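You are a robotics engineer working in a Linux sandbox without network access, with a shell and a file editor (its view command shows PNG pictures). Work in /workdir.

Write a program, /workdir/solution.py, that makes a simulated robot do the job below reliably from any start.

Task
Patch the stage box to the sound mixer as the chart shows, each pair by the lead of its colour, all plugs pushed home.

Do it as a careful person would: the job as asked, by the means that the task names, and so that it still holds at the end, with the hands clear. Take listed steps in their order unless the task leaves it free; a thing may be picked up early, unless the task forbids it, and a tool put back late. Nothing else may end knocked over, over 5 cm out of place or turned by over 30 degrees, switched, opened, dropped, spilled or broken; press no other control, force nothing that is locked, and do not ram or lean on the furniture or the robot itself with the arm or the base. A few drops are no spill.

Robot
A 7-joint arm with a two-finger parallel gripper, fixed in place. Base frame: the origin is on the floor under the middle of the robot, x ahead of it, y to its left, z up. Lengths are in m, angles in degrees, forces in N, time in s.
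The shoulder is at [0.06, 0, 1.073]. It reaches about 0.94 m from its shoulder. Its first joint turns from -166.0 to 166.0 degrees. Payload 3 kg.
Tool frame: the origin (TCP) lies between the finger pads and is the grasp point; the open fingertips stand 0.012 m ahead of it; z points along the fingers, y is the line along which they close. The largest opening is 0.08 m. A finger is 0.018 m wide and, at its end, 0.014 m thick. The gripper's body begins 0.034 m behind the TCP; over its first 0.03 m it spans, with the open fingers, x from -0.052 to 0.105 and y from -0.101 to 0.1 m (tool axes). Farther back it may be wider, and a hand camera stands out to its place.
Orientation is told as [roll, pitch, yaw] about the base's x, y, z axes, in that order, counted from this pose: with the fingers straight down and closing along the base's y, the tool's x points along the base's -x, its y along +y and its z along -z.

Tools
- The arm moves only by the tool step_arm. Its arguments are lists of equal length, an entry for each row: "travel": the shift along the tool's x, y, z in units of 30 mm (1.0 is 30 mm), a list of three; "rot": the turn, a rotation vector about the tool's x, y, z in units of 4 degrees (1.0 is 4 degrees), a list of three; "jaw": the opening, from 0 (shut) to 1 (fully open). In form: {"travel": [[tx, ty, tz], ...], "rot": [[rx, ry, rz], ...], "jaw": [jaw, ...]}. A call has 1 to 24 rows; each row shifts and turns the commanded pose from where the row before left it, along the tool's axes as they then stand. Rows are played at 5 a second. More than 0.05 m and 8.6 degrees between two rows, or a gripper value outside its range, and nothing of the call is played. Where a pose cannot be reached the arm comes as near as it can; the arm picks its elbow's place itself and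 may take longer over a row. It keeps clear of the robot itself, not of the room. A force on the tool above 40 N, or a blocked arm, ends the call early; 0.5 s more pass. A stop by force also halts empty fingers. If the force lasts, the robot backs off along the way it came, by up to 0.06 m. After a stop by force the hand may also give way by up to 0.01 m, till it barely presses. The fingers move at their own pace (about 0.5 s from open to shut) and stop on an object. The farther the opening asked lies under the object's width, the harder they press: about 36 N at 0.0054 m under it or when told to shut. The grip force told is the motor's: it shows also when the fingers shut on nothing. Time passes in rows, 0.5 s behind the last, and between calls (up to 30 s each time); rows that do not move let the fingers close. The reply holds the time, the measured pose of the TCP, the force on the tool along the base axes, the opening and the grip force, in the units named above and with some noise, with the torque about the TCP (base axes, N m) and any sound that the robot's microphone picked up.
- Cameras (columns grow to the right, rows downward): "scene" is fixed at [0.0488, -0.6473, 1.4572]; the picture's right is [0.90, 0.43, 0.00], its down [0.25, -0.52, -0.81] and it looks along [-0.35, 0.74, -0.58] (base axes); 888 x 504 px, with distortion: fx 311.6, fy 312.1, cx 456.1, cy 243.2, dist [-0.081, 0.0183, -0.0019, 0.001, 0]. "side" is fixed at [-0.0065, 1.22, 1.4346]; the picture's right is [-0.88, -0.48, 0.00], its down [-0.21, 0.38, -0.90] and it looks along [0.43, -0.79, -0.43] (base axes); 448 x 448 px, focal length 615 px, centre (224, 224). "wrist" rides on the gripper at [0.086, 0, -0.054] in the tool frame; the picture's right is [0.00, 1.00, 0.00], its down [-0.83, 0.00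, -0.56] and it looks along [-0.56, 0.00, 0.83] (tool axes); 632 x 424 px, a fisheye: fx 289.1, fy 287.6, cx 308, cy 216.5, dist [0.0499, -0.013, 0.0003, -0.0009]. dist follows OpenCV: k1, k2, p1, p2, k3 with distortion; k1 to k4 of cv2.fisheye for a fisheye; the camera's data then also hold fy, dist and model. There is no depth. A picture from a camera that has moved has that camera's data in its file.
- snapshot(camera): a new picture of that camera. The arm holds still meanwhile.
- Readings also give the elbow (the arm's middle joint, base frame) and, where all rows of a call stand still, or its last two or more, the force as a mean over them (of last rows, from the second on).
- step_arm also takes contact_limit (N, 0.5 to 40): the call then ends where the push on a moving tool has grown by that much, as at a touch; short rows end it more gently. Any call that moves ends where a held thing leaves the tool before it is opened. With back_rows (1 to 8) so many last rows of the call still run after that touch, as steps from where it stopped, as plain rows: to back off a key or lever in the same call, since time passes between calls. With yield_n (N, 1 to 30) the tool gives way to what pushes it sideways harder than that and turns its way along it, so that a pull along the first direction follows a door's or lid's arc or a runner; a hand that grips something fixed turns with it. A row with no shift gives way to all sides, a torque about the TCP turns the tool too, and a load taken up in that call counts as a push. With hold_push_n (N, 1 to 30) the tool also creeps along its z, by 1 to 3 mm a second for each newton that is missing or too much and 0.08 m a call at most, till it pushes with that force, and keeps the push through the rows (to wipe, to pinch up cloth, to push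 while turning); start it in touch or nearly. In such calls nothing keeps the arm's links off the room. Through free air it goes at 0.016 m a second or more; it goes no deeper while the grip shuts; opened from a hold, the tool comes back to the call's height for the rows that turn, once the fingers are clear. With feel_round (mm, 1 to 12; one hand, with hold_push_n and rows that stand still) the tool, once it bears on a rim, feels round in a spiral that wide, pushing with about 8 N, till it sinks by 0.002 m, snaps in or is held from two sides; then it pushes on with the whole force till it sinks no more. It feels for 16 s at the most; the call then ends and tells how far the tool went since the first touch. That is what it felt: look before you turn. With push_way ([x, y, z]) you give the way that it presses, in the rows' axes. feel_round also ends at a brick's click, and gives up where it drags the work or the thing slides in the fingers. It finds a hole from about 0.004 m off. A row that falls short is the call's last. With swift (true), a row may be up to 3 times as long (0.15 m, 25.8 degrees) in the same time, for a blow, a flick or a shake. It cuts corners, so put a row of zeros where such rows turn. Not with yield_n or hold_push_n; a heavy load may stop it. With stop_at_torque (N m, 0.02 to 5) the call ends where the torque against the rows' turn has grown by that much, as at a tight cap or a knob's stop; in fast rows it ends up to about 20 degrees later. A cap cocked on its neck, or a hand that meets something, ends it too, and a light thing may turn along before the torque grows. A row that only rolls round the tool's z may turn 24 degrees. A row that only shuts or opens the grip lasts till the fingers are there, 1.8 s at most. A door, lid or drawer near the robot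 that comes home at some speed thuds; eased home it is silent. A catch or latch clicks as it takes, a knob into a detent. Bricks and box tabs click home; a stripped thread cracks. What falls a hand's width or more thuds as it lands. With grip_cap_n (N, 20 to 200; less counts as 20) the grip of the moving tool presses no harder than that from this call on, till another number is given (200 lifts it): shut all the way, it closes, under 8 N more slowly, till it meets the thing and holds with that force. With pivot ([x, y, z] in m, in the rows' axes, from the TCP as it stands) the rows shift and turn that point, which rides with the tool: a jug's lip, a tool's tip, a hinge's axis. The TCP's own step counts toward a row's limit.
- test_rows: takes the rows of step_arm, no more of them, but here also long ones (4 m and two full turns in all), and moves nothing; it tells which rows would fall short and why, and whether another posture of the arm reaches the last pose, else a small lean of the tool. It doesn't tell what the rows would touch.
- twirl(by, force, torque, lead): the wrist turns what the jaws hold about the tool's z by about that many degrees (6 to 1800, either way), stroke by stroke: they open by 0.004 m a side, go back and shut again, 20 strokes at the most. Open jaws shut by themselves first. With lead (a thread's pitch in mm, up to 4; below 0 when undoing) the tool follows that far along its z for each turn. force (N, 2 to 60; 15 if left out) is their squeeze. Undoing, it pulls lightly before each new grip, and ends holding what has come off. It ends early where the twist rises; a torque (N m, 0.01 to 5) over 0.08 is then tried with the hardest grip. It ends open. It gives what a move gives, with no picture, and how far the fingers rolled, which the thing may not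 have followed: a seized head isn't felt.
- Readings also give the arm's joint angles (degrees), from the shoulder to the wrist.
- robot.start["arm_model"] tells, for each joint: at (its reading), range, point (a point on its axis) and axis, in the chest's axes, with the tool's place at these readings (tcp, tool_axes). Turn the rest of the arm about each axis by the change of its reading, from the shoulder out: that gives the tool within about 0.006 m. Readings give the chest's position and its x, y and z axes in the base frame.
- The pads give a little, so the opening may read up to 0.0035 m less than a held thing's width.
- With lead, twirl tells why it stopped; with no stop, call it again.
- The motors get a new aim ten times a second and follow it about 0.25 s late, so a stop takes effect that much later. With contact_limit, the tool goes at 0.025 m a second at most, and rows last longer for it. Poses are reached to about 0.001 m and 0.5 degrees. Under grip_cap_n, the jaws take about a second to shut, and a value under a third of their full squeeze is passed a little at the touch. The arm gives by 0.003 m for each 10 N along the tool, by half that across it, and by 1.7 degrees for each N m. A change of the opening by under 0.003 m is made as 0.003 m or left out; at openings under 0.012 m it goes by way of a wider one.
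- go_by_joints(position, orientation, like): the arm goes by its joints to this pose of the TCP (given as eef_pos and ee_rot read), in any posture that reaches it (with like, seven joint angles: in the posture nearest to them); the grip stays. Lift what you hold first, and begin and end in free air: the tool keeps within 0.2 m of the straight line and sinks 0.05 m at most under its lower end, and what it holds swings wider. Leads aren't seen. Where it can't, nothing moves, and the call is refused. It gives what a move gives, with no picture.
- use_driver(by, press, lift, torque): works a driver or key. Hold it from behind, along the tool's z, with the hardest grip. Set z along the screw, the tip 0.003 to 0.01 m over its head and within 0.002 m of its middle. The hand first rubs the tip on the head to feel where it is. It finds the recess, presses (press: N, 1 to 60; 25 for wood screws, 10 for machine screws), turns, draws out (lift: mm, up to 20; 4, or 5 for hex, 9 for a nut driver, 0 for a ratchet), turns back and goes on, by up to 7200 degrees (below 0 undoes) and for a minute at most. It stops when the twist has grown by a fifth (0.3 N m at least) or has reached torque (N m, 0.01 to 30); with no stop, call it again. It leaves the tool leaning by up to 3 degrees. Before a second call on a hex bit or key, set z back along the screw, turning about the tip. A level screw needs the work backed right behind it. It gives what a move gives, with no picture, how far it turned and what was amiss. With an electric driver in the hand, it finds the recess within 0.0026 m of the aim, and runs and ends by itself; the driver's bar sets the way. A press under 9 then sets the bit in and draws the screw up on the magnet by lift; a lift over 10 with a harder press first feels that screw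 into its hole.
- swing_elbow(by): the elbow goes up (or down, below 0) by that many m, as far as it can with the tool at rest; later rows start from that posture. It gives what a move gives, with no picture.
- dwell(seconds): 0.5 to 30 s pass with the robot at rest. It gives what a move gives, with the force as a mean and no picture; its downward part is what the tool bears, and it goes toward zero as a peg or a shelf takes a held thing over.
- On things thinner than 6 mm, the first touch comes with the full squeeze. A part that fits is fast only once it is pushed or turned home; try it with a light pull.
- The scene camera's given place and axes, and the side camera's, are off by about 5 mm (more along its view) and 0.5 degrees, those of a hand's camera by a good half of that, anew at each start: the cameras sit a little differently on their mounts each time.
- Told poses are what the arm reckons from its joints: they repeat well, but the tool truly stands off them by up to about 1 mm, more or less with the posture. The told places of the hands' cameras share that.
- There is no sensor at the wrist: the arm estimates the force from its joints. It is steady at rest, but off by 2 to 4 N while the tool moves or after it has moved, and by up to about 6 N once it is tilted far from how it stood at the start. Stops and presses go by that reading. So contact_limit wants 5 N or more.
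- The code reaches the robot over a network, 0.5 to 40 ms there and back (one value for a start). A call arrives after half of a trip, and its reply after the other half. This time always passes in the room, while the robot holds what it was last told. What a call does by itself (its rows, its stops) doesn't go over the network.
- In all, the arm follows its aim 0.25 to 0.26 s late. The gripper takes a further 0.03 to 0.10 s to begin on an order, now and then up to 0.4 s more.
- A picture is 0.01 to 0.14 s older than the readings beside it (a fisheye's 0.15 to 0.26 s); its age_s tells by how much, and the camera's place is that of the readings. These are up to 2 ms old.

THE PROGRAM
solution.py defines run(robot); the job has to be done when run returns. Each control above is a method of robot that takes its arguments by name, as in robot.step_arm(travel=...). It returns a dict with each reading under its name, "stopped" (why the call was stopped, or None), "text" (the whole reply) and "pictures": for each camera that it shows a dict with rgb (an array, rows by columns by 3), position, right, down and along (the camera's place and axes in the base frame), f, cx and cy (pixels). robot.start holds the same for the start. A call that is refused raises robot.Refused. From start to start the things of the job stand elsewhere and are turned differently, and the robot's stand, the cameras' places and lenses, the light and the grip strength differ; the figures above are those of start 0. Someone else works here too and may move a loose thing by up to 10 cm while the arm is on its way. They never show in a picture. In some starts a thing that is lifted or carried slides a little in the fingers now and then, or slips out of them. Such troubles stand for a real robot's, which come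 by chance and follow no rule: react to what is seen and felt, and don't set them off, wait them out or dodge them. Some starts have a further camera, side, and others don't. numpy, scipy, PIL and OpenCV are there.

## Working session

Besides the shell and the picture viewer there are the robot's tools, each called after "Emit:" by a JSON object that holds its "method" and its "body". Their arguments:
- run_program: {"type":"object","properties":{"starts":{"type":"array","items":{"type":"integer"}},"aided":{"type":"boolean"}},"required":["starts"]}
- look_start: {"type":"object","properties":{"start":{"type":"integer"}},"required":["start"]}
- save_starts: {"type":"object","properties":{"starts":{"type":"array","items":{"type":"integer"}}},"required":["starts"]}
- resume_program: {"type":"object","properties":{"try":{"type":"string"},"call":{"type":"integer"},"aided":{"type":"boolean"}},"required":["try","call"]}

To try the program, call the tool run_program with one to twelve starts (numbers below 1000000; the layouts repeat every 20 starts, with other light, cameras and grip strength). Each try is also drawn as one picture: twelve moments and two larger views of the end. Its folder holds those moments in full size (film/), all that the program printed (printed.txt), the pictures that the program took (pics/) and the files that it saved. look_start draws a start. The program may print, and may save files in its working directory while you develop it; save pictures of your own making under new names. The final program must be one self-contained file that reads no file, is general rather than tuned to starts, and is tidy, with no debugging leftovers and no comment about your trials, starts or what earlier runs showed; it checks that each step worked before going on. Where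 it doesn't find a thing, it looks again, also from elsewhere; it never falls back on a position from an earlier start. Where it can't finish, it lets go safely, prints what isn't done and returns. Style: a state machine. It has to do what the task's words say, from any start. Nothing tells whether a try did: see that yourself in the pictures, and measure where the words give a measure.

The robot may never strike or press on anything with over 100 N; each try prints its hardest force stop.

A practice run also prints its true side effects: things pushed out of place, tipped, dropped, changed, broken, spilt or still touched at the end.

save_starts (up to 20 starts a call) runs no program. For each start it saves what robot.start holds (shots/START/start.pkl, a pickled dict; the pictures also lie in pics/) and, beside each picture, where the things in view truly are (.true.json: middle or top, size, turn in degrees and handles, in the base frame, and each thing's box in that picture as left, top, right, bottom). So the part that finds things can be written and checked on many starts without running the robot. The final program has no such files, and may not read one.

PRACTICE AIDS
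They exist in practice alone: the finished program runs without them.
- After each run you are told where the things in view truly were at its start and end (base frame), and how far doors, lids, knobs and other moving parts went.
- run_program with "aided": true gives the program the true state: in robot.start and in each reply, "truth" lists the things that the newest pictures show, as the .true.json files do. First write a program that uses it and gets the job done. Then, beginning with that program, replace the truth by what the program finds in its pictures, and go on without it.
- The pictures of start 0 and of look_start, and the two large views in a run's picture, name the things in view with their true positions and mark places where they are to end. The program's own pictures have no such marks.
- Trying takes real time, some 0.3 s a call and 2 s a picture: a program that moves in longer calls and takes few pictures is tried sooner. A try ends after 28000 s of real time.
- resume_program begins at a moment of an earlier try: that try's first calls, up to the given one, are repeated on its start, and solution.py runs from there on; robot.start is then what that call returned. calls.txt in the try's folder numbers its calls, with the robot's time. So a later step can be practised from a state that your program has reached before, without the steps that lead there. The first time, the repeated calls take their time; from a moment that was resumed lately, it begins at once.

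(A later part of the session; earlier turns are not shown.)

```bash
cd /workdir && cat src/g_job.py
```

```text
# --------------------------------------------------------------------------
# The job, as a state machine: each state does one step and returns the next
# --------------------------------------------------------------------------

class Job:
    def __init__(self, robot):
        self.arm = Arm(robot)
        self.table = None
        self.views = []           # of the boxes, while they are surveyed
        self.glimpse = None
        self.end = None           # the end that is being worked on: (colour, box number)
        self.grasp = None
        self.held = None          # the plug in the fingers, in the tool frame
        self.hole = None          # where the hole of its socket was seen
        self.purpose = None       # of moving a plug aside
        self.daring = False       # whether a grasp that may well miss will do for that
        self.parted = None        # the hand's pose when it last let go of something
        self.proud = None         # how far a plug in its socket is from home
        self.snapped = set()      # the ends that were heard to snap in
        self.home = set()         # the ends that were home when last seen
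        self.tries = Counter()

    def run(self):
        state = self.look_round
        while state is not None:
            try:
                state = state()
            except self.arm.robot.Refused as refusal:
                print("The robot refused a call:", refusal)
                state = self.give_up if self.spent("refusals", 3) else self.let_go
            except Snagged:
                state = self.give_up if self.spent("snags", 8) else self.unhook

    def spent(self, what, limit):
        """Count one more try at something, and tell whether that is one too many."""
        self.tries[what] += 1
        return self.tries[what] > limit

    # ---- moves that several states use

    def rise(self, height):
        """Draw the empty hand up by so much."""
        if not self.arm.creep(self.arm.within_reach(self.arm.pose.shifted(height * UP))):
            raise Snagged

    def travel(self, pose, opening=None):
        """Take the empty hand to a pose, over everything that is on the table."""
        floor = (self.table.height if self.table else USUAL_TABLE_HEIGHT) + TRAVEL_HEIGHT
        if self.arm.position[2] < floor - 0.005:
            self.rise(floor - self.arm.position[2])
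        if opening is not None:
            self.arm.asked_opening = opening
        over = self.arm.within_reach(pose.at_height(max(floor, pose.position[2])))
        stopped = self.arm.move(over, step=0.045, turn=8)
        if self.parted is not None and self.arm.is_pulled():
            raise Snagged
        if not stopped and self.arm.is_twisted() and abs(pose.lean) < 25:
            self.arm.move(self.arm.within_reach(over.at_height(floor + 0.12)), step=0.045)
            self.arm.untwist()
            stopped = self.arm.move(over, step=0.045)
        return stopped or (self.arm.move(pose, step=0.025) if pose.position[2] < floor else None)

    def swing(self, yaw, radius):
        """Take the hand round the shoulder, high over the table."""
        arm = self.arm
        now = yaw_of(arm.position - arm.shoulder)
        arc = [Pose(arm.shoulder + radius * heading(angle), angle, 5).at_height(USUAL_TABLE_HEIGHT + 0.33)
               for angle in np.linspace(now, yaw, int(abs(yaw - now) / 40) + 2)[1:]]
        arm.move(*arc, step=0.045, turn=8)

    def open_fingers(self, opening):
        """Let go, and note where that was."""
        self.arm.grip(opening)
        self.held, self.parted = None, self.arm.pose

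    def reach_over(self, pose, opening):
        """Like `travel`, but by the direct way if the hand is nearly there."""
        if flat_distance(self.arm.position, pose.position) > 0.06 or abs(wrap(self.arm.pose.yaw - pose.yaw)) > 35:
            return self.travel(pose, opening)
        self.arm.asked_opening = opening
        return self.arm.move(pose, step=0.015)

    def look_from(self, box, across, out, height, turn=0.0, lean=0.0):
        """A view from a place given in a box's own axes."""
        position = box.middle + across * box.right - out * box.inward + (height - SOCKET_HEIGHT) * UP
        self.travel(self.arm.within_reach(Pose(position, box.yaw + turn, lean)), FULL_OPENING)
        self.arm.wait()
        return self.arm.look()

    def in_room(self, plug):
        """A plug given in the tool frame, in the base frame."""
        pose = self.arm.pose
        return replace(plug, centre=pose.position + pose.axes @ plug.centre, axis=pose.axes @ plug.axis)

    def in_hand(self, plug):
        """A plug given in the base frame, in the tool frame."""
        pose = self.arm.pose
        return replace(plug, centre=(plug.centre - pose.position) @ pose.axes, axis=plug.axis @ pose.axes)

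    # ---- states: the boxes and the chart

    def look_round(self):
        """Look for the blue stage box, turning farther aside each time."""
        turns = (0, -45, 45, -90, 90, -20, 20, -135, 135)
        if self.spent("looks round", len(turns)):
            return self.wind_up
        ahead = yaw_of(np.array(self.arm.robot.start["eef_pos"]) - self.arm.shoulder)
        yaw = float(np.clip(ahead + turns[self.tries["looks round"] - 1], -150, 150))
        radius = 0.5
        for _ in range(2):
            self.swing(yaw, radius)
            self.glimpse = glimpse_stage_box(self.arm.look(), self.arm.shoulder)
            if self.glimpse is None:
                return self.look_round
            yaw = yaw_of(self.glimpse.middle - self.arm.shoulder)
            radius = np.clip(flat_distance(self.glimpse.middle, self.arm.shoulder) - 0.15, 0.35, 0.62)
        return self.survey_boxes

    def survey_boxes(self):
        """Measure both rows of sockets, and with them the camera's error on its mount."""
        self.views = [self.look_from(self.glimpse, 0, 0.13, 0.18, lean=30)]
        stage = find_row(self.views[0], self.glimpse)
        if stage is None:
            return self.look_round
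        for side in (1, -1):
            guess = Box(stage.middle + side * 1.2 * BOX_LENGTH * stage.right, stage.yaw)
            self.views.append(self.look_from(guess, 0, 0.12, 0.16, lean=30))
            mixer = find_row(self.views[-1], guess)
            if mixer is not None:
                break
        else:
            return self.look_round
        from_above = []
        for box in (mixer, stage):
            for side in (1, -1):
                self.views.append(self.look_from(box, 0.03 * side, 0.06, 0.13, turn=32 * side, lean=20))
            from_above.insert(0, [self.look_from(box, across, *OVERVIEW) for across in (-0.05, 0.05)])
        boxes, all_views = [stage, mixer], sum(from_above, self.views)
        for search in (0.009, 0.005, 0.003):
            boxes, self.arm.mount_error, miss = calibrate(all_views, boxes, self.arm.mount_error, search)
        if miss > 0.7:
            self.arm.mount_error = np.zeros(6)
            return self.look_round
        marks = [known_marks(views, box) for views, box in zip(from_above, boxes)]
        self.table = Table(self.arm, boxes, marks, find_edge(sum(from_above, []), between(boxes)))
        return self.study_chart

    def study_chart(self):
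        """Read the chart against the labels on the boxes, from one place after another."""
        labels = [read_labels(self.views, box) for box in self.table.boxes]
        places = [(0, 0.0, 0.24, 0, 48), (0.06, -0.02, 0.27, 0, 44), (-0.06, -0.02, 0.27, 0, 44),
                  (0, 0.04, 0.22, 0, 52), (0.15, 0.0, 0.25, 0, 48), (-0.15, 0.0, 0.25, 0, 48)]
        for place in places:
            chart = read_chart(self.look_from(self.table.front, *place), self.table.boxes, labels)
            if chart is not None:
                self.table.sockets = {(colour, box): pair[box] for colour, pair in chart.items() for box in (0, 1)}
                return self.scan
        return self.look_round

    # ---- states: which plug is next

    def pending(self):
        """The ends that are still to be plugged in, in the order of their turns.

        They go from the gap between the boxes outward, so that no plug is carried across a seated cord.
        Of two that are as far from the gap, the one nearer to the table's edge is made fast first.
        """
        table = self.table

        def turn(end):
            from_gap = np.argsort(np.argsort([flat_distance(table.boxes[end[1]].socket(index), table.front.middle)
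                                              for index in range(SOCKETS)]))[table.sockets[end]]
            from_edge = table.from_edge(table.loose[end].centre) if end in table.loose else 0.0
            return self.tries["failed", end] // 4, from_gap, from_edge

        ends = [end for end in table.sockets if end not in table.seated and self.tries["failed", end] < 12]
        return sorted(ends, key=turn)

    def scan(self):
        """Find the loose plugs, with more views as long as the next one is missing."""
        table = self.table
        if not self.pending():
            return self.inspect
        near = np.sign(table.front.local(self.arm.position)[0]) or 1.0
        places = [(0.2 * near, *OVERVIEW), (-0.2 * near, *OVERVIEW), (-0.36 * near, 0.08, 0.2, 0, -15),
                  (0, *OVERVIEW), (0.36 * near, 0.08, 0.2, 0, -15),
                  (0.18 * near, 0.08, 0.14, 0, 10), (-0.18 * near, 0.08, 0.14, 0, 10),
                  (-0.16, 0.14, 0.2, 70, -15), (0.16, 0.14, 0.2, -70, -15)]
        table.maps, sightings = [], []
        wanted = 1 if table.loose else len(table.sockets)
        for across, *stance in places:
            view = self.look_from(table.front, across, *stance)
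            table.track_boxes(view)
            middle = table.front.middle + across * table.front.right - 0.14 * table.front.inward
            table.maps.append(table.map(view, middle, 0.56, 0.42))
            for plug in (plug for colour in COLOURS for plug in table.maps[-1].find_plugs(colour)):
                plug.score *= 1 - 0.5 * max(flat_distance(plug.centre, view.position) - 0.1, 0)
                sightings.append(plug)
            self.assign(sightings, 0.62)
            if len(table.maps) >= 2 and all(end in table.loose for end in self.pending()[:wanted]):
                break
        else:
            self.assign(sightings, 0.5)
        return self.choose

    def assign(self, sightings, least_score):
        """Pair the surest of the plugs that were seen with the ends that still need one, each on its own side."""
        table = self.table

        def merit(plug, end):
            across = table.front.local(plug.centre)[0] * table.front.local(table.socket(end))[0] < 0
            return plug.score * (0.75 if across else 1) - 0.05 * flat_distance(plug.centre, table.socket(end)) ** 2

        table.loose = {}
        for colour in COLOURS:
            ends = [(colour, box) for box in (0, 1) if (colour, box) not in table.seated]
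            plugs = distinct(plug for plug in sightings if plug.colour == colour and plug.score > least_score)
            merits = np.array([[merit(plug, end) for end in ends] for plug in plugs])
            if merits.size:
                table.loose.update((ends[e], plugs[p]) for p, e in zip(*linear_sum_assignment(-merits)))

    def choose(self):
        """Settle on a plug, and on whether it or another one must be moved aside first."""
        table, pending = self.table, self.pending()
        next_ends = [end for k, end in enumerate(pending) if all(earlier[1] != end[1] for earlier in pending[:k])]
        for end, choosy in [(end, True) for end in next_ends] + [(end, False) for end in pending]:
            if end not in table.loose:
                continue
            self.daring = not choosy
            chores = [(partner_of(end), Purpose.DRAW_OUT)] if table.slack(end) > 0.08 else []
            chores += [(other, Purpose.MAKE_ROOM) for other in table.in_the_way(end)]
            chores = [chore for chore in chores if self.tries["chores", end, chore] < 5]
            for chore in chores:
                if self.plan_move(*chore):
                    self.tries["chores", end, chore] += 1
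                    return self.move_aside
            if chores and choosy:
                continue
            grasp = table.side_grasp(table.loose[end], end, SPARE)
            if (grasp is None or self.tries["picks", end] >= 2) and self.plan_move(end, Purpose.MAKE_ROOM):
                return self.move_aside
            if grasp is not None:
                self.end, self.grasp = end, grasp
                return self.pick_up
        return self.inspect if self.spent("idle scans", 3) else self.scan

    def find_place(self, grasps):
        """Settle on the first of some grasps with which the plug can be laid elsewhere: the pose for that, or None."""
        for grasp in grasps:
            place = self.table.free_place(self.end, grasp, self.purpose)
            if place is not None:
                self.grasp = grasp
                return place
        return None

    def plan_move(self, end, purpose):
        """Get ready to move this end's plug, or else to tug at it by its lead's other plug.

        Tells whether there is a grasp and a place for that.
        """
        table, ways = self.table, [(end, purpose)]
        if partner_of(end) in table.loose and self.tries["moves", partner_of(end)] < 3:
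            ways.append((partner_of(end), Purpose.TUG))
        for self.end, self.purpose in ways:
            plug = table.loose[self.end]
            grasps = table.grasps_to_move(plug, table.nearest_map(plug.centre), SPARE / 2, self.daring)
            if grasps:
                return self.find_place(grasps) is not None
        return False

    def failed(self, state):
        """Count a failure against the end in hand, and go on with a state."""
        self.tries["failed", self.end] += 1
        return state

    # ---- states: taking a plug

    def close_up(self, pose):
        """Measure the chosen plug from a pose over it: (the plug, a map of its surroundings), or None."""
        guess = self.table.loose[self.end]
        if self.travel(pose, self.grasp.opening):
            return None
        for offset in (None, 0.04 * UP, 0.03 * UP - 0.04 * heading(pose.yaw)):
            if offset is not None:
                self.arm.move(self.arm.within_reach(pose.shifted(offset)), step=0.015)
            view = self.arm.look()
            near = self.table.map(view, guess.centre, 0.32, 0.32)
            plugs = [plug for plug in near.find_plugs(guess.colour) if plug.score > 0.35
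                     and flat_distance(plug.centre, guess.centre) < 0.025 and plug.axis @ guess.axis > 0.8]
            if plugs:
                break
        else:
            return None
        lying = fit_plug(plugs[0], view, np.array([0.002, 0.002, 1e-5, 6.0, 0.01]))
        raised = fit_plug(plugs[0], view, np.array([0.003, 0.003, 0.003, 6.0, 3.0]))
        return (raised if raised.centre[2] > lying.centre[2] + 0.0015 and raised.score > lying.score else lying), near

    def descend(self, pose):
        """Lower the open fingers, gently at the last.  Tells whether they got there."""
        self.arm.move(pose.shifted(0.02 * UP), step=0.015)
        self.arm.move(pose, step=0.0025, contact_limit=9)
        return self.arm.is_at(pose)

    def lay_down(self, pose):
        """Lower the held plug till it lies on the table."""
        if not self.arm.move(pose.shifted(0.015 * UP), step=0.012):
            self.arm.move(pose, step=0.003, contact_limit=7)

    def pick_up(self):
        """Take the plug by its flanks, lift it and see how it sits in the fingers."""
        table, arm = self.table, self.arm
        self.tries["picks", self.end] += 1
        found = self.close_up(self.grasp.pose.shifted(HOVER * UP))
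        grasp = found and table.side_grasp(found[0], self.end)
        if not grasp:
            return self.failed(self.scan)
        plug, near = found
        pose = grasp.pose
        reach = np.arange(0.0105, grasp.opening / 2 + 0.016, 0.001)
        swept = pose.position + grid(np.linspace(-0.01, 0.01, 9), [*-reach, *reach]) @ [plug.axis, pose.axes[:, 1]]
        if (near.read(near.clutter, swept) > 0.6).mean() > 0.02:
            pose = pose.at_height(max(pose.position[2], table.height + FINGERTIP + 2 * CORD_RADIUS - 0.0003))
        self.grasp, arm.asked_opening = replace(grasp, pose=pose), grasp.opening
        if not self.descend(pose):
            return self.failed(self.let_go)
        centre = (plug.centre - arm.position) @ arm.axes * [1, 0, 1]
        self.held = Plug(plug.colour, centre, unit(plug.axis @ arm.axes * [1, 0, 1]))
        arm.grip(0.0, grip_cap_n=200)
        if not grasp.fits(arm.opening):
            return self.failed(self.let_go)
        lifted = arm.creep(arm.within_reach(pose.at_height(table.height + CARRY_HEIGHT)))
        return self.carry if lifted and self.measure_held(arm.look()) else self.failed(self.put_back)

    def measure_held(self, view):
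        """Fit the plug in the fingers anew.  Tells whether it is there and sits well enough to be plugged in."""
        if not self.grasp.fits(self.arm.opening):
            return False
        guess = self.in_room(self.held)
        plug = fit_plug(guess, view, np.array([0.003, 0.0007, 0.0015, 1.0, 3.0]))
        self.held = self.in_hand(plug)
        return plug.score > 0.4 and self.held.centre[2] < FINGERTIP

    def move_aside(self):
        """Take the plug in any way that there is room for, and lay it where it can be taken by its flanks."""
        table, arm = self.table, self.arm
        over = table.loose[self.end].centre - 0.02 * table.front.inward + 0.07 * UP
        found = self.close_up(arm.within_reach(Pose(over, table.front.yaw)))
        if found is None:
            return self.failed(self.scan)
        table.loose[self.end] = found[0]
        place = self.find_place(table.grasps_to_move(*found, 0.0, self.daring))
        if place is None:
            return self.failed(self.choose)
        grasp = self.grasp
        if self.reach_over(grasp.pose.shifted(HOVER * UP), grasp.opening) or not self.descend(grasp.pose):
            table.misses.append(grasp.pose)
            return self.failed(self.let_go)
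        arm.grip(0.0, grip_cap_n=20)
        high = table.height + 0.06
        clear = grasp.pose.shifted(0.03 * unit(place.position - grasp.pose.position)).at_height(high)
        if not (grasp.fits(arm.opening) and arm.creep(grasp.pose.shifted(0.008 * UP), clear, place.at_height(high))):
            table.misses.append(grasp.pose)
            return self.failed(self.put_back)
        self.lay_down(place.shifted(0.001 * UP))
        self.tries["picks", self.end] = 0
        return self.failed(self.let_go) if self.spent(("moves", self.end), 3) else self.let_go

    # ---- states: plugging in

    def entry_pose(self, socket, gap):
        """The hand's pose with the held plug in line with a socket and its tip `gap` before it."""
        axis, box = self.held.axis, self.table.boxes[self.end[1]]
        pose = Pose(socket - gap * box.inward, box.yaw - np.degrees(np.arcsin(axis[1])),
                    np.degrees(np.arctan2(axis[2], -axis[0])))
        return pose.shifted(-pose.axes @ self.held.point(PIN_END))

    def carry(self):
        """Bring the plug before its socket."""
        pose = self.entry_pose(self.table.socket(self.end), 0.027)
        if (self.arm.move(pose.at_height(self.table.height + CARRY_HEIGHT), step=0.02, turn=6)
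                or self.arm.move(pose, step=0.005, contact_limit=12)):
            return self.failed(self.put_back)
        return self.aim

    def aim(self):
        """Measure the pin and the socket's ring in one picture, and put the tip before the hole."""
        arm, box = self.arm, self.table.boxes[self.end[1]]
        view = arm.look()
        if not self.measure_held(view):
            return self.failed(self.put_back)
        plug, socket = self.in_room(self.held), self.table.socket(self.end)
        hidden = np.maximum(view.fingers, view.cover([plug.solid(BOOT_END, BARREL_HALF, BARREL_RADIUS),
                                                      plug.solid(BARREL_HALF, PIN_END, PIN_RADIUS)]))
        pixel = locate_ring(view, box, socket, 0.005, hidden)
        if pixel is None and self.tries["failed", self.end] == 0:
            return self.failed(self.put_back)
        self.hole = socket if pixel is None else view.hit(pixel, socket, box.inward)
        arm.move(self.entry_pose(self.hole, 0.008), step=0.008)
        arm.move(self.entry_pose(self.hole, 0.003))
        return self.insert

    def depth(self):
        """How far the held plug's tip is in its socket."""
        return (self.in_room(self.held).point(PIN_END) - self.hole) @ self.table.boxes[self.end[1]].inward

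    def insert(self):
        """Enter the hole gently, feeling for it if need be, and push the plug in."""
        arm, inward = self.arm, self.table.boxes[self.end[1]].inward
        arm.heard = ""
        arm.shift((0.01 - self.depth()) * inward, step=0.001, contact_limit=12)
        if self.depth() < 0.004:
            arm.wait(3, hold_push_n=10, feel_round=4, push_way=(inward @ arm.axes).tolist())
        if self.depth() < 0.004:
            arm.shift(-0.03 * inward, step=0.005)
            return self.failed(self.put_back) if self.spent(("aims", self.end), 1) else self.aim
        arm.shift((HOME_DEPTH - 0.007 - self.depth()) * inward + SAG * UP, step=0.002, contact_limit=15)
        self.ease_in(HOME_DEPTH + 0.003 - self.depth(), self.table.steadiness(self.end) + 3)
        return self.release

    def ease_in(self, way, most):
        """Push on by small steps and stop soon after the snap, lest the box be shoved along.

        Tells whether the push grew to `most` before there was a snap.
        """
        arm, inward = self.arm, self.table.boxes[self.end[1]].inward
        start, steps_after_snap = arm.position, 0
        for _ in range(24):
            steps_after_snap += "snap" in arm.heard
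            stopped = arm.opening < 0.006 or arm.shift(0.0012 * inward)
            push = -inward @ arm.reading["wrist_force"]
            if push > most and not stopped and "snap" not in arm.heard:
                return True
            if stopped or steps_after_snap == 3 or (arm.position - start) @ inward > way or push > 32:
                break
        return False

    def release(self):
        """Open the fingers, ease them off the box's face and draw them up."""
        self.table.seated.add(self.end)
        if "snap" in self.arm.heard:
            self.snapped.add(self.end)
        self.open_fingers(0.022)
        self.arm.shift(-0.005 * self.table.boxes[self.end[1]].inward, step=0.003)
        self.rise(0.025)
        return self.check

    def gap(self, end, view):
        """How far a plug in its socket is from home, or None if it isn't seen there."""
        home = self.table.seated_plug(end)
        slack = np.array([0.003, 0.0007, 0.0005, 1.0, 0.5])
        plug = max((fit_plug(Plug(end[0], home.point(-proud), home.axis), view, slack, pin=False)
                    for proud in (0.002, 0.011, 0.02)), key=lambda plug: plug.score)
        return float((home.centre - plug.centre) @ home.axis) if plug.score > 0.75 else None

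    def gap_from_above(self):
        """Look down on the socket that is being worked on, and measure its plug's gap."""
        table, end = self.table, self.end
        over = table.seated_plug(end).point(-0.01) + 0.065 * UP
        self.reach_over(self.arm.within_reach(Pose(over, table.boxes[end[1]].yaw, table.lean_for(end))), 0.022)
        return self.gap(end, self.arm.look())

    def check(self):
        """See whether the plug is home.  Unless it plainly is, its box may have been pushed along."""
        table, end, presses = self.table, self.end, self.tries["presses", self.end]
        self.proud = self.gap_from_above() if end in self.snapped and not presses else None
        if self.proud is None or abs(self.proud) > HOME_TOLERANCE:
            table.track_boxes(self.look_from(table.boxes[end[1]], 0, *OVERVIEW))
            self.proud = self.gap_from_above()
        self.home.discard(end)
        if self.proud is None or self.proud > 2 * HOME_TOLERANCE:
            self.snapped.discard(end)
        if self.proud is None:
            table.seated.discard(end)
            return self.failed(self.scan)
        table.seated.add(end)
        if end in self.snapped:
            is_home = self.proud < HOME_TOLERANCE or presses >= 1
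        else:
            is_home = self.proud < HOME_TOLERANCE / 2 and presses >= 2
        if is_home:
            self.home.add(end)
        shoved = flat_distance(table.boxes[end[1]].middle, table.surveyed[end[1]].middle) > FARTHEST_SHOVE
        return self.scan if is_home or presses >= (2 if shoved else 5) else self.press

    def press(self):
        """Push a plug home by the back of its barrel, with the fingers nearly shut round its boot.

        A plug that is stiffer than its box is steady takes brisk strokes, against which the box's mass holds it.
        """
        arm, table = self.arm, self.table
        self.tries["presses", self.end] += 1
        arm.heard = ""
        home, lead_in = table.seated_plug(self.end), 0.004
        behind = home.point(-self.proud - BARREL_HALF - lead_in - FINGER_HALF_WIDTH)
        if self.descend(Pose(behind + (FINGERTIP - 0.007) * UP, home.yaw, table.lean_for(self.end))):
            arm.grip(0.0095)
            arm.shift((lead_in - 0.001) * home.axis)
            way, most = max(self.proud, 0) + 0.004, table.steadiness(self.end) - 2
            for _ in range(0 if self.end in self.snapped else 2):
                if not self.ease_in(way, most) or arm.stroke(home.axis):
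                    break
            else:
                self.ease_in(way, most + 5)
            arm.shift(-0.008 * home.axis, step=0.004)
        return self.release

    def inspect(self):
        """Look at every socket once more, as one lead may have tugged at another."""
        table = self.table
        for number, box in enumerate(table.boxes):
            table.track_boxes(self.look_from(box, 0, *OVERVIEW))
            for half in (-1, 1):
                view = self.look_from(table.boxes[number], 0.06 * half, 0.025, TRAVEL_HEIGHT, lean=4)
                for end, index in table.sockets.items():
                    if end[1] == number and (index - (SOCKETS - 1) / 2) * half > 0:
                        gap = self.gap(end, view)
                        if gap is None or gap > 2 * HOME_TOLERANCE:
                            self.home.discard(end)
                        settled = end not in table.seated if gap is None else end in self.home and gap < HOME_TOLERANCE
                        if not settled and not self.spent(("doubts", end), 2):
                            self.end = end
                            return self.check
        return self.wind_up

    # ---- states: when a step has failed, and the end

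    def put_back(self):
        """Lay a held plug down where it was taken."""
        arm, pose = self.arm, self.grasp.pose
        height = max(arm.position[2], self.table.height + CARRY_HEIGHT) if self.held else arm.position[2]
        if arm.opening > 0.002 and not arm.move(arm.pose.at_height(height), pose.at_height(height), step=0.02):
            self.lay_down(pose.shifted(0.003 * UP))
        return self.let_go

    def let_go(self):
        """Open the fingers as wide as they came down, and draw them up."""
        self.open_fingers(self.arm.asked_opening or max(self.grasp.opening, 0.026))
        self.rise(0.04)
        return self.take_stock

    def unhook(self):
        """Get a cord off the fingers: go back to where it caught, open wider, and step farther aside each time."""
        arm, count = self.arm, self.tries["snags"]
        if self.parted is None:
            return self.give_up
        low = self.parted.shifted(0.015 * UP)
        arm.move(low.at_height(max(arm.position[2], low.position[2])), step=0.02)
        arm.creep(low)
        arm.grip(0.065)
        arm.creep(low.shifted(0.012 * (count // 2) * (-1) ** count * low.axes[:, 1]))
        return self.take_stock

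    def take_stock(self):
        """Take the job up again with an empty hand, at the first thing that is in doubt."""
        if self.table is None or not self.table.sockets:
            return self.look_round
        return self.check if self.end in self.table.seated - self.home else self.scan

    def give_up(self):
        """Lay down whatever is in the fingers, and take the hand clear if that can be done."""
        if self.spent("givings up", 1):
            return self.report
        if self.grasp is not None and self.arm.asked_opening == 0:
            self.put_back()
            self.let_go()
        return self.wind_up

    def wind_up(self):
        """Take the hand clear."""
        if self.table is not None:
            front = self.table.front
            self.travel(Pose(front.middle - 0.16 * front.inward + 0.22 * UP, front.yaw), FULL_OPENING)
        return self.report

    def report(self):
        """Tell what isn't done."""
        if self.table is None or not self.table.sockets:
            print("Not done: no lead is plugged in, as the boxes or the chart could not be made out.")
        elif len(self.home) == len(self.table.sockets):
            print("All leads are plugged in as the chart shows.")
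        else:
            for colour, box in sorted(set(self.table.sockets) - self.home):
                print(f"Not done: the {colour} lead is not home in the {('stage box', 'mixer')[box]}.")
        return None


def run(robot):
    Job(robot).run()
```

```bash
cd /workdir && cat src/e_arm.py; sed -n 225,310p runs/044_start1103/calls.txt | cut -c1-200
```

```text
# --------------------------------------------------------------------------
# The arm
# --------------------------------------------------------------------------

class Snagged(Exception):
    """Something holds the empty hand back."""


class Arm:
    """Straight moves, the grip and the hand camera."""

    def __init__(self, robot):
        self.robot, self.reading = robot, robot.start
        chest = np.array(robot.start["chest axes"]).T
        self.shoulder = robot.start["chest position"] + chest @ robot.start["arm_model"]["point"][1]
        self.asked_opening = FULL_OPENING
        self.mount_error = np.zeros(6)
        self.heard = ""

    @property
    def pose(self):
        return Pose.of(self.reading)

    @property
    def position(self):
        return self.pose.position

    @property
    def axes(self):
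        return self.pose.axes

    @property
    def opening(self):
        return self.reading["opening"]

    def unwound(self, position, yaw):
        """The yaw as the last joint has to reach it, counted from the arm's own direction."""
        return (yaw - yaw_of(position - self.shoulder) + 135) % 360 - 135

    def stretch(self, pose):
        """How far the wrist is from the shoulder in a pose."""
        along = pose.axes[:, 2]
        offset = pose.position - WRIST_TO_TCP * along - self.shoulder
        sideways = np.linalg.norm(offset - (offset @ along) * along)
        return float(np.hypot(sideways - WRIST_OFFSET, offset @ along))

    def reaches(self, pose, margin=0.0):
        return (self.stretch(pose) <= LONGEST_STRETCH - margin
                and YAW_RANGE[0] <= self.unwound(pose.position, pose.yaw) <= YAW_RANGE[1])

    def within_reach(self, pose):
        """The pose, drawn toward the shoulder as far as needed."""
        while self.stretch(pose) > LONGEST_STRETCH - 0.01:
            pose = pose.shifted(0.005 * unit((self.shoulder - pose.position) * [1, 1, 0]))
        return pose

    def play(self, travel, rot, **options):
        """Play rows given in m and degrees.  Tells why they were stopped, or None."""
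        jaw = min(self.asked_opening / FULL_OPENING, 1.0)
        for first in range(0, len(travel), 24):
            rows = slice(first, first + 24)
            self.reading = self.robot.step_arm(travel=(np.array(travel[rows]) / 0.03).tolist(),
                                               rot=(np.array(rot[rows]) / 4).tolist(),
                                               jaw=[jaw] * len(travel[rows]), **options)
            self.heard += str(self.reading.get("heard") or "")
            if self.reading["stopped"]:
                return self.reading["stopped"]
        return None

    def move(self, *poses, step=0.035, turn=7.0, **options):
        """Go through the poses in straight lines.  Tells why it was stopped, or None."""
        def angles(pose):
            yaw = yaw_of(pose.position - self.shoulder) + self.unwound(pose.position, pose.yaw)
            return np.array([yaw, pose.lean, pose.roll])

        position, axes, start = self.position, self.axes, angles(self.pose)
        travel, rot = [], []
        for pose in poses:
            end, way = angles(pose), pose.position - position
            count = int(max(np.linalg.norm(way) / step, np.linalg.norm(end - start) / turn)) + 1
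            for k in range(1, count + 1):
                following = tool_axes(*(start + (end - start) * k / count))
                travel.append(axes.T @ way / count)
                rot.append(Rotation.from_matrix(axes.T @ following).as_rotvec(degrees=True))
                axes = following
            travel.append(np.zeros(3))
            rot.append(np.zeros(3))
            position, start = pose.position, end
        return self.play(travel, rot, **options)

    def creep(self, *poses):
        """Go through the poses gently, as a cord may have caught on the hand.  Tells whether it got there."""
        for pose in poses:
            stopped = self.move(pose, step=0.012, turn=4, contact_limit=SNAG_FORCE)
            if stopped and ("force" not in stopped or self.move(pose, step=0.012, turn=4, contact_limit=SNAG_FORCE)):
                return False
        return True

    def shift(self, offset, step=0.002, **options):
        """Shift the commanded pose, keeping any push that it has."""
        count = int(np.linalg.norm(offset) / step) + 1
        return self.play([self.axes.T @ offset / count] * count, [np.zeros(3)] * count, **options)

    def stroke(self, direction):
        """Push briskly, and ease off again."""
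        return self.play([self.axes.T @ direction * length for length in (0.02, -0.008)], np.zeros((2, 3)))

    def wait(self, rows=1, **options):
        return self.play([np.zeros(3)] * rows, [np.zeros(3)] * rows, **options)

    def is_at(self, pose):
        return np.linalg.norm(self.position - pose.position) < 0.0025 and abs(wrap(self.pose.yaw - pose.yaw)) < 3

    def is_pulled(self):
        return np.linalg.norm(self.reading["wrist_force"]) > SNAG_FORCE

    def is_twisted(self):
        """Whether the elbow or the forearm has drifted to where the joints would run into their limits."""
        joints = self.reading["joint angles"]
        return abs(joints[2]) > 40 or abs(joints[4]) > 100

    def untwist(self):
        """Bring the elbow back over the line from the shoulder to the hand."""
        like = [yaw_of(self.position - self.shoulder), 15, 0, self.reading["joint angles"][3], 0, 50,
                -self.unwound(self.position, self.pose.yaw)]
        self.reading = self.robot.go_by_joints(position=self.position.tolist(), orientation=self.reading["ee_rot"],
                                               like=[float(angle) for angle in like])

    def grip(self, opening, **options):
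        self.asked_opening = opening
        self.wait(3, **options)

    def look(self):
        picture = self.robot.snapshot(camera="wrist")["pictures"]["wrist"]
        return View(picture, self.reading, self.mount_error)


225 321.9 s step_arm
226 322.7 s step_arm
227 323.4 s step_arm
228 324.1 s step_arm
229 324.9 s step_arm
230 325.7 s step_arm
231 326.9 s step_arm
232 328.0 s step_arm
233 328.9 s step_arm
234 330.6 s step_arm
235 334.0 s step_arm
236 335.3 s step_arm
237 336.1 s step_arm
238 336.1 s snapshot
239 338.0 s step_arm
240 339.1 s step_arm
241 339.1 s snapshot
242 340.8 s step_arm
243 343.4 s step_arm
244 344.7 s step_arm
245 345.6 s step_arm
246 346.4 s step_arm
247 347.1 s step_arm
248 347.8 s step_arm
249 348.5 s step_arm
250 349.3 s step_arm
251 350.0 s step_arm
252 350.7 s step_arm
253 351.6 s step_arm
254 352.8 s step_arm
255 354.1 s step_arm
256 355.0 s step_arm
257 356.7 s step_arm
258 360.1 s step_arm
259 361.4 s step_arm
260 362.2 s step_arm
261 362.2 s snapshot
262 367.5 s step_arm
263 368.6 s step_arm
264 368.7 s snapshot
265 370.7 s step_arm
266 372.5 s step_arm
267 373.2 s step_arm
268 373.2 s snapshot
269 376.9 s step_arm
270 378.4 s step_arm
271 378.4 s snapshot
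272 380.6 s step_arm
273 381.9 s step_arm
274 381.9 s snapshot
275 383.5 s step_arm
276 384.6 s step_arm
277 387.0 s step_arm
278 388.5 s step_arm
279 389.5 s step_arm
280 391.9 s step_arm
281 393.4 s step_arm
282 394.6 s step_arm
283 396.3 s step_arm
284 397.6 s step_arm
285 399.9 s step_arm
286 403.6 s step_arm
287 404.9 s step_arm
288 405.6 s step_arm
289 405.6 s snapshot
290 409.8 s step_arm
291 411.3 s step_arm
292 411.3 s snapshot
293 415.0 s step_arm
294 416.6 s step_arm
295 416.6 s snapshot
296 418.0 s step_arm
297 420.5 s step_arm
298 421.8 s step_arm
299 425.9 s step_arm
300 425.9 s snapshot
301 429.5 s step_arm
302 432.2 s step_arm
303 432.2 s snapshot
304 433.7 s step_arm
305 434.6 s step_arm
306 437.7 s step_arm
307 439.7 s step_arm
308 440.4 s step_arm
309 441.1 s step_arm
310 441.9 s step_arm
```

```bash
cd /workdir && ls runs/044_start1103 runs/044_start1103/pics | head -30; grep snapshot runs/044_start1103/calls.txt | awk '{print NR": "$0}' | sed -n 34,56p; cat runs/044_start1103/printed.txt | head -20; cat strip.py
```

```text
runs/044_start1103:
calls.txt
film
film.png
pics
printed.txt
solution.py

runs/044_start1103/pics:
000_scene.json
000_scene.png
000_side.json
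000_side.png
000_wrist.json
000_wrist.png
002_wrist.json
002_wrist.png
004_wrist.json
004_wrist.png
008_wrist.json
008_wrist.png
011_wrist.json
011_wrist.png
016_wrist.json
016_wrist.png
022_wrist.json
022_wrist.png
027_wrist.json
027_wrist.png
030_wrist.json
34: 168 236.9 s snapshot
35: 183 260.7 s snapshot
36: 186 264.9 s snapshot
37: 189 270.6 s snapshot
38: 194 280.0 s snapshot
39: 197 287.3 s snapshot
40: 216 310.9 s snapshot
41: 219 314.0 s snapshot
42: 238 336.1 s snapshot
43: 241 339.1 s snapshot
44: 261 362.2 s snapshot
45: 264 368.7 s snapshot
46: 268 373.2 s snapshot
47: 271 378.4 s snapshot
48: 274 381.9 s snapshot
49: 289 405.6 s snapshot
50: 292 411.3 s snapshot
51: 295 416.6 s snapshot
52: 300 425.9 s snapshot
53: 303 432.2 s snapshot
54: 322 452.9 s snapshot
55: 326 457.3 s snapshot
56: 329 461.6 s snapshot
All leads are plugged in as the chart shows.
# strip.py RUN first last [step] : contact sheet of wrist pictures by index
import sys,glob,cv2,numpy as np,json
d=sys.argv[1]
P=sorted(glob.glob(f'runs/{d}/pics/*wrist*.png'),key=lambda p:int(p.split('/')[-1].split('_')[0]))
if sys.argv[2]=='list':
    for i,p in enumerate(P):
        j=json.load(open(p[:-3]+'json')); print(i,np.round(j['position'],2).tolist(),end='; ')
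    sys.exit()
idx=eval(sys.argv[2]); sc=float(sys.argv[3]) if len(sys.argv)>3 else 0.5
ims=[]
for i in idx:
    im=cv2.imread(P[i]); im=np.clip(im*min(3,200/np.percentile(im,90)),0,255).astype(np.uint8)
    im=cv2.resize(im,None,fx=sc,fy=sc,interpolation=cv2.INTER_AREA); cv2.putText(im,str(i),(4,16),0,0.6,(255,0,255),2); ims.append(im)
n=int(1900/ims[0].shape[1])
while len(ims)%n: ims.append(0*ims[0])
cv2.imwrite('view/a.png',np.vstack([np.hstack(ims[k:k+n]) for k in range(0,len(ims),n)]))
```

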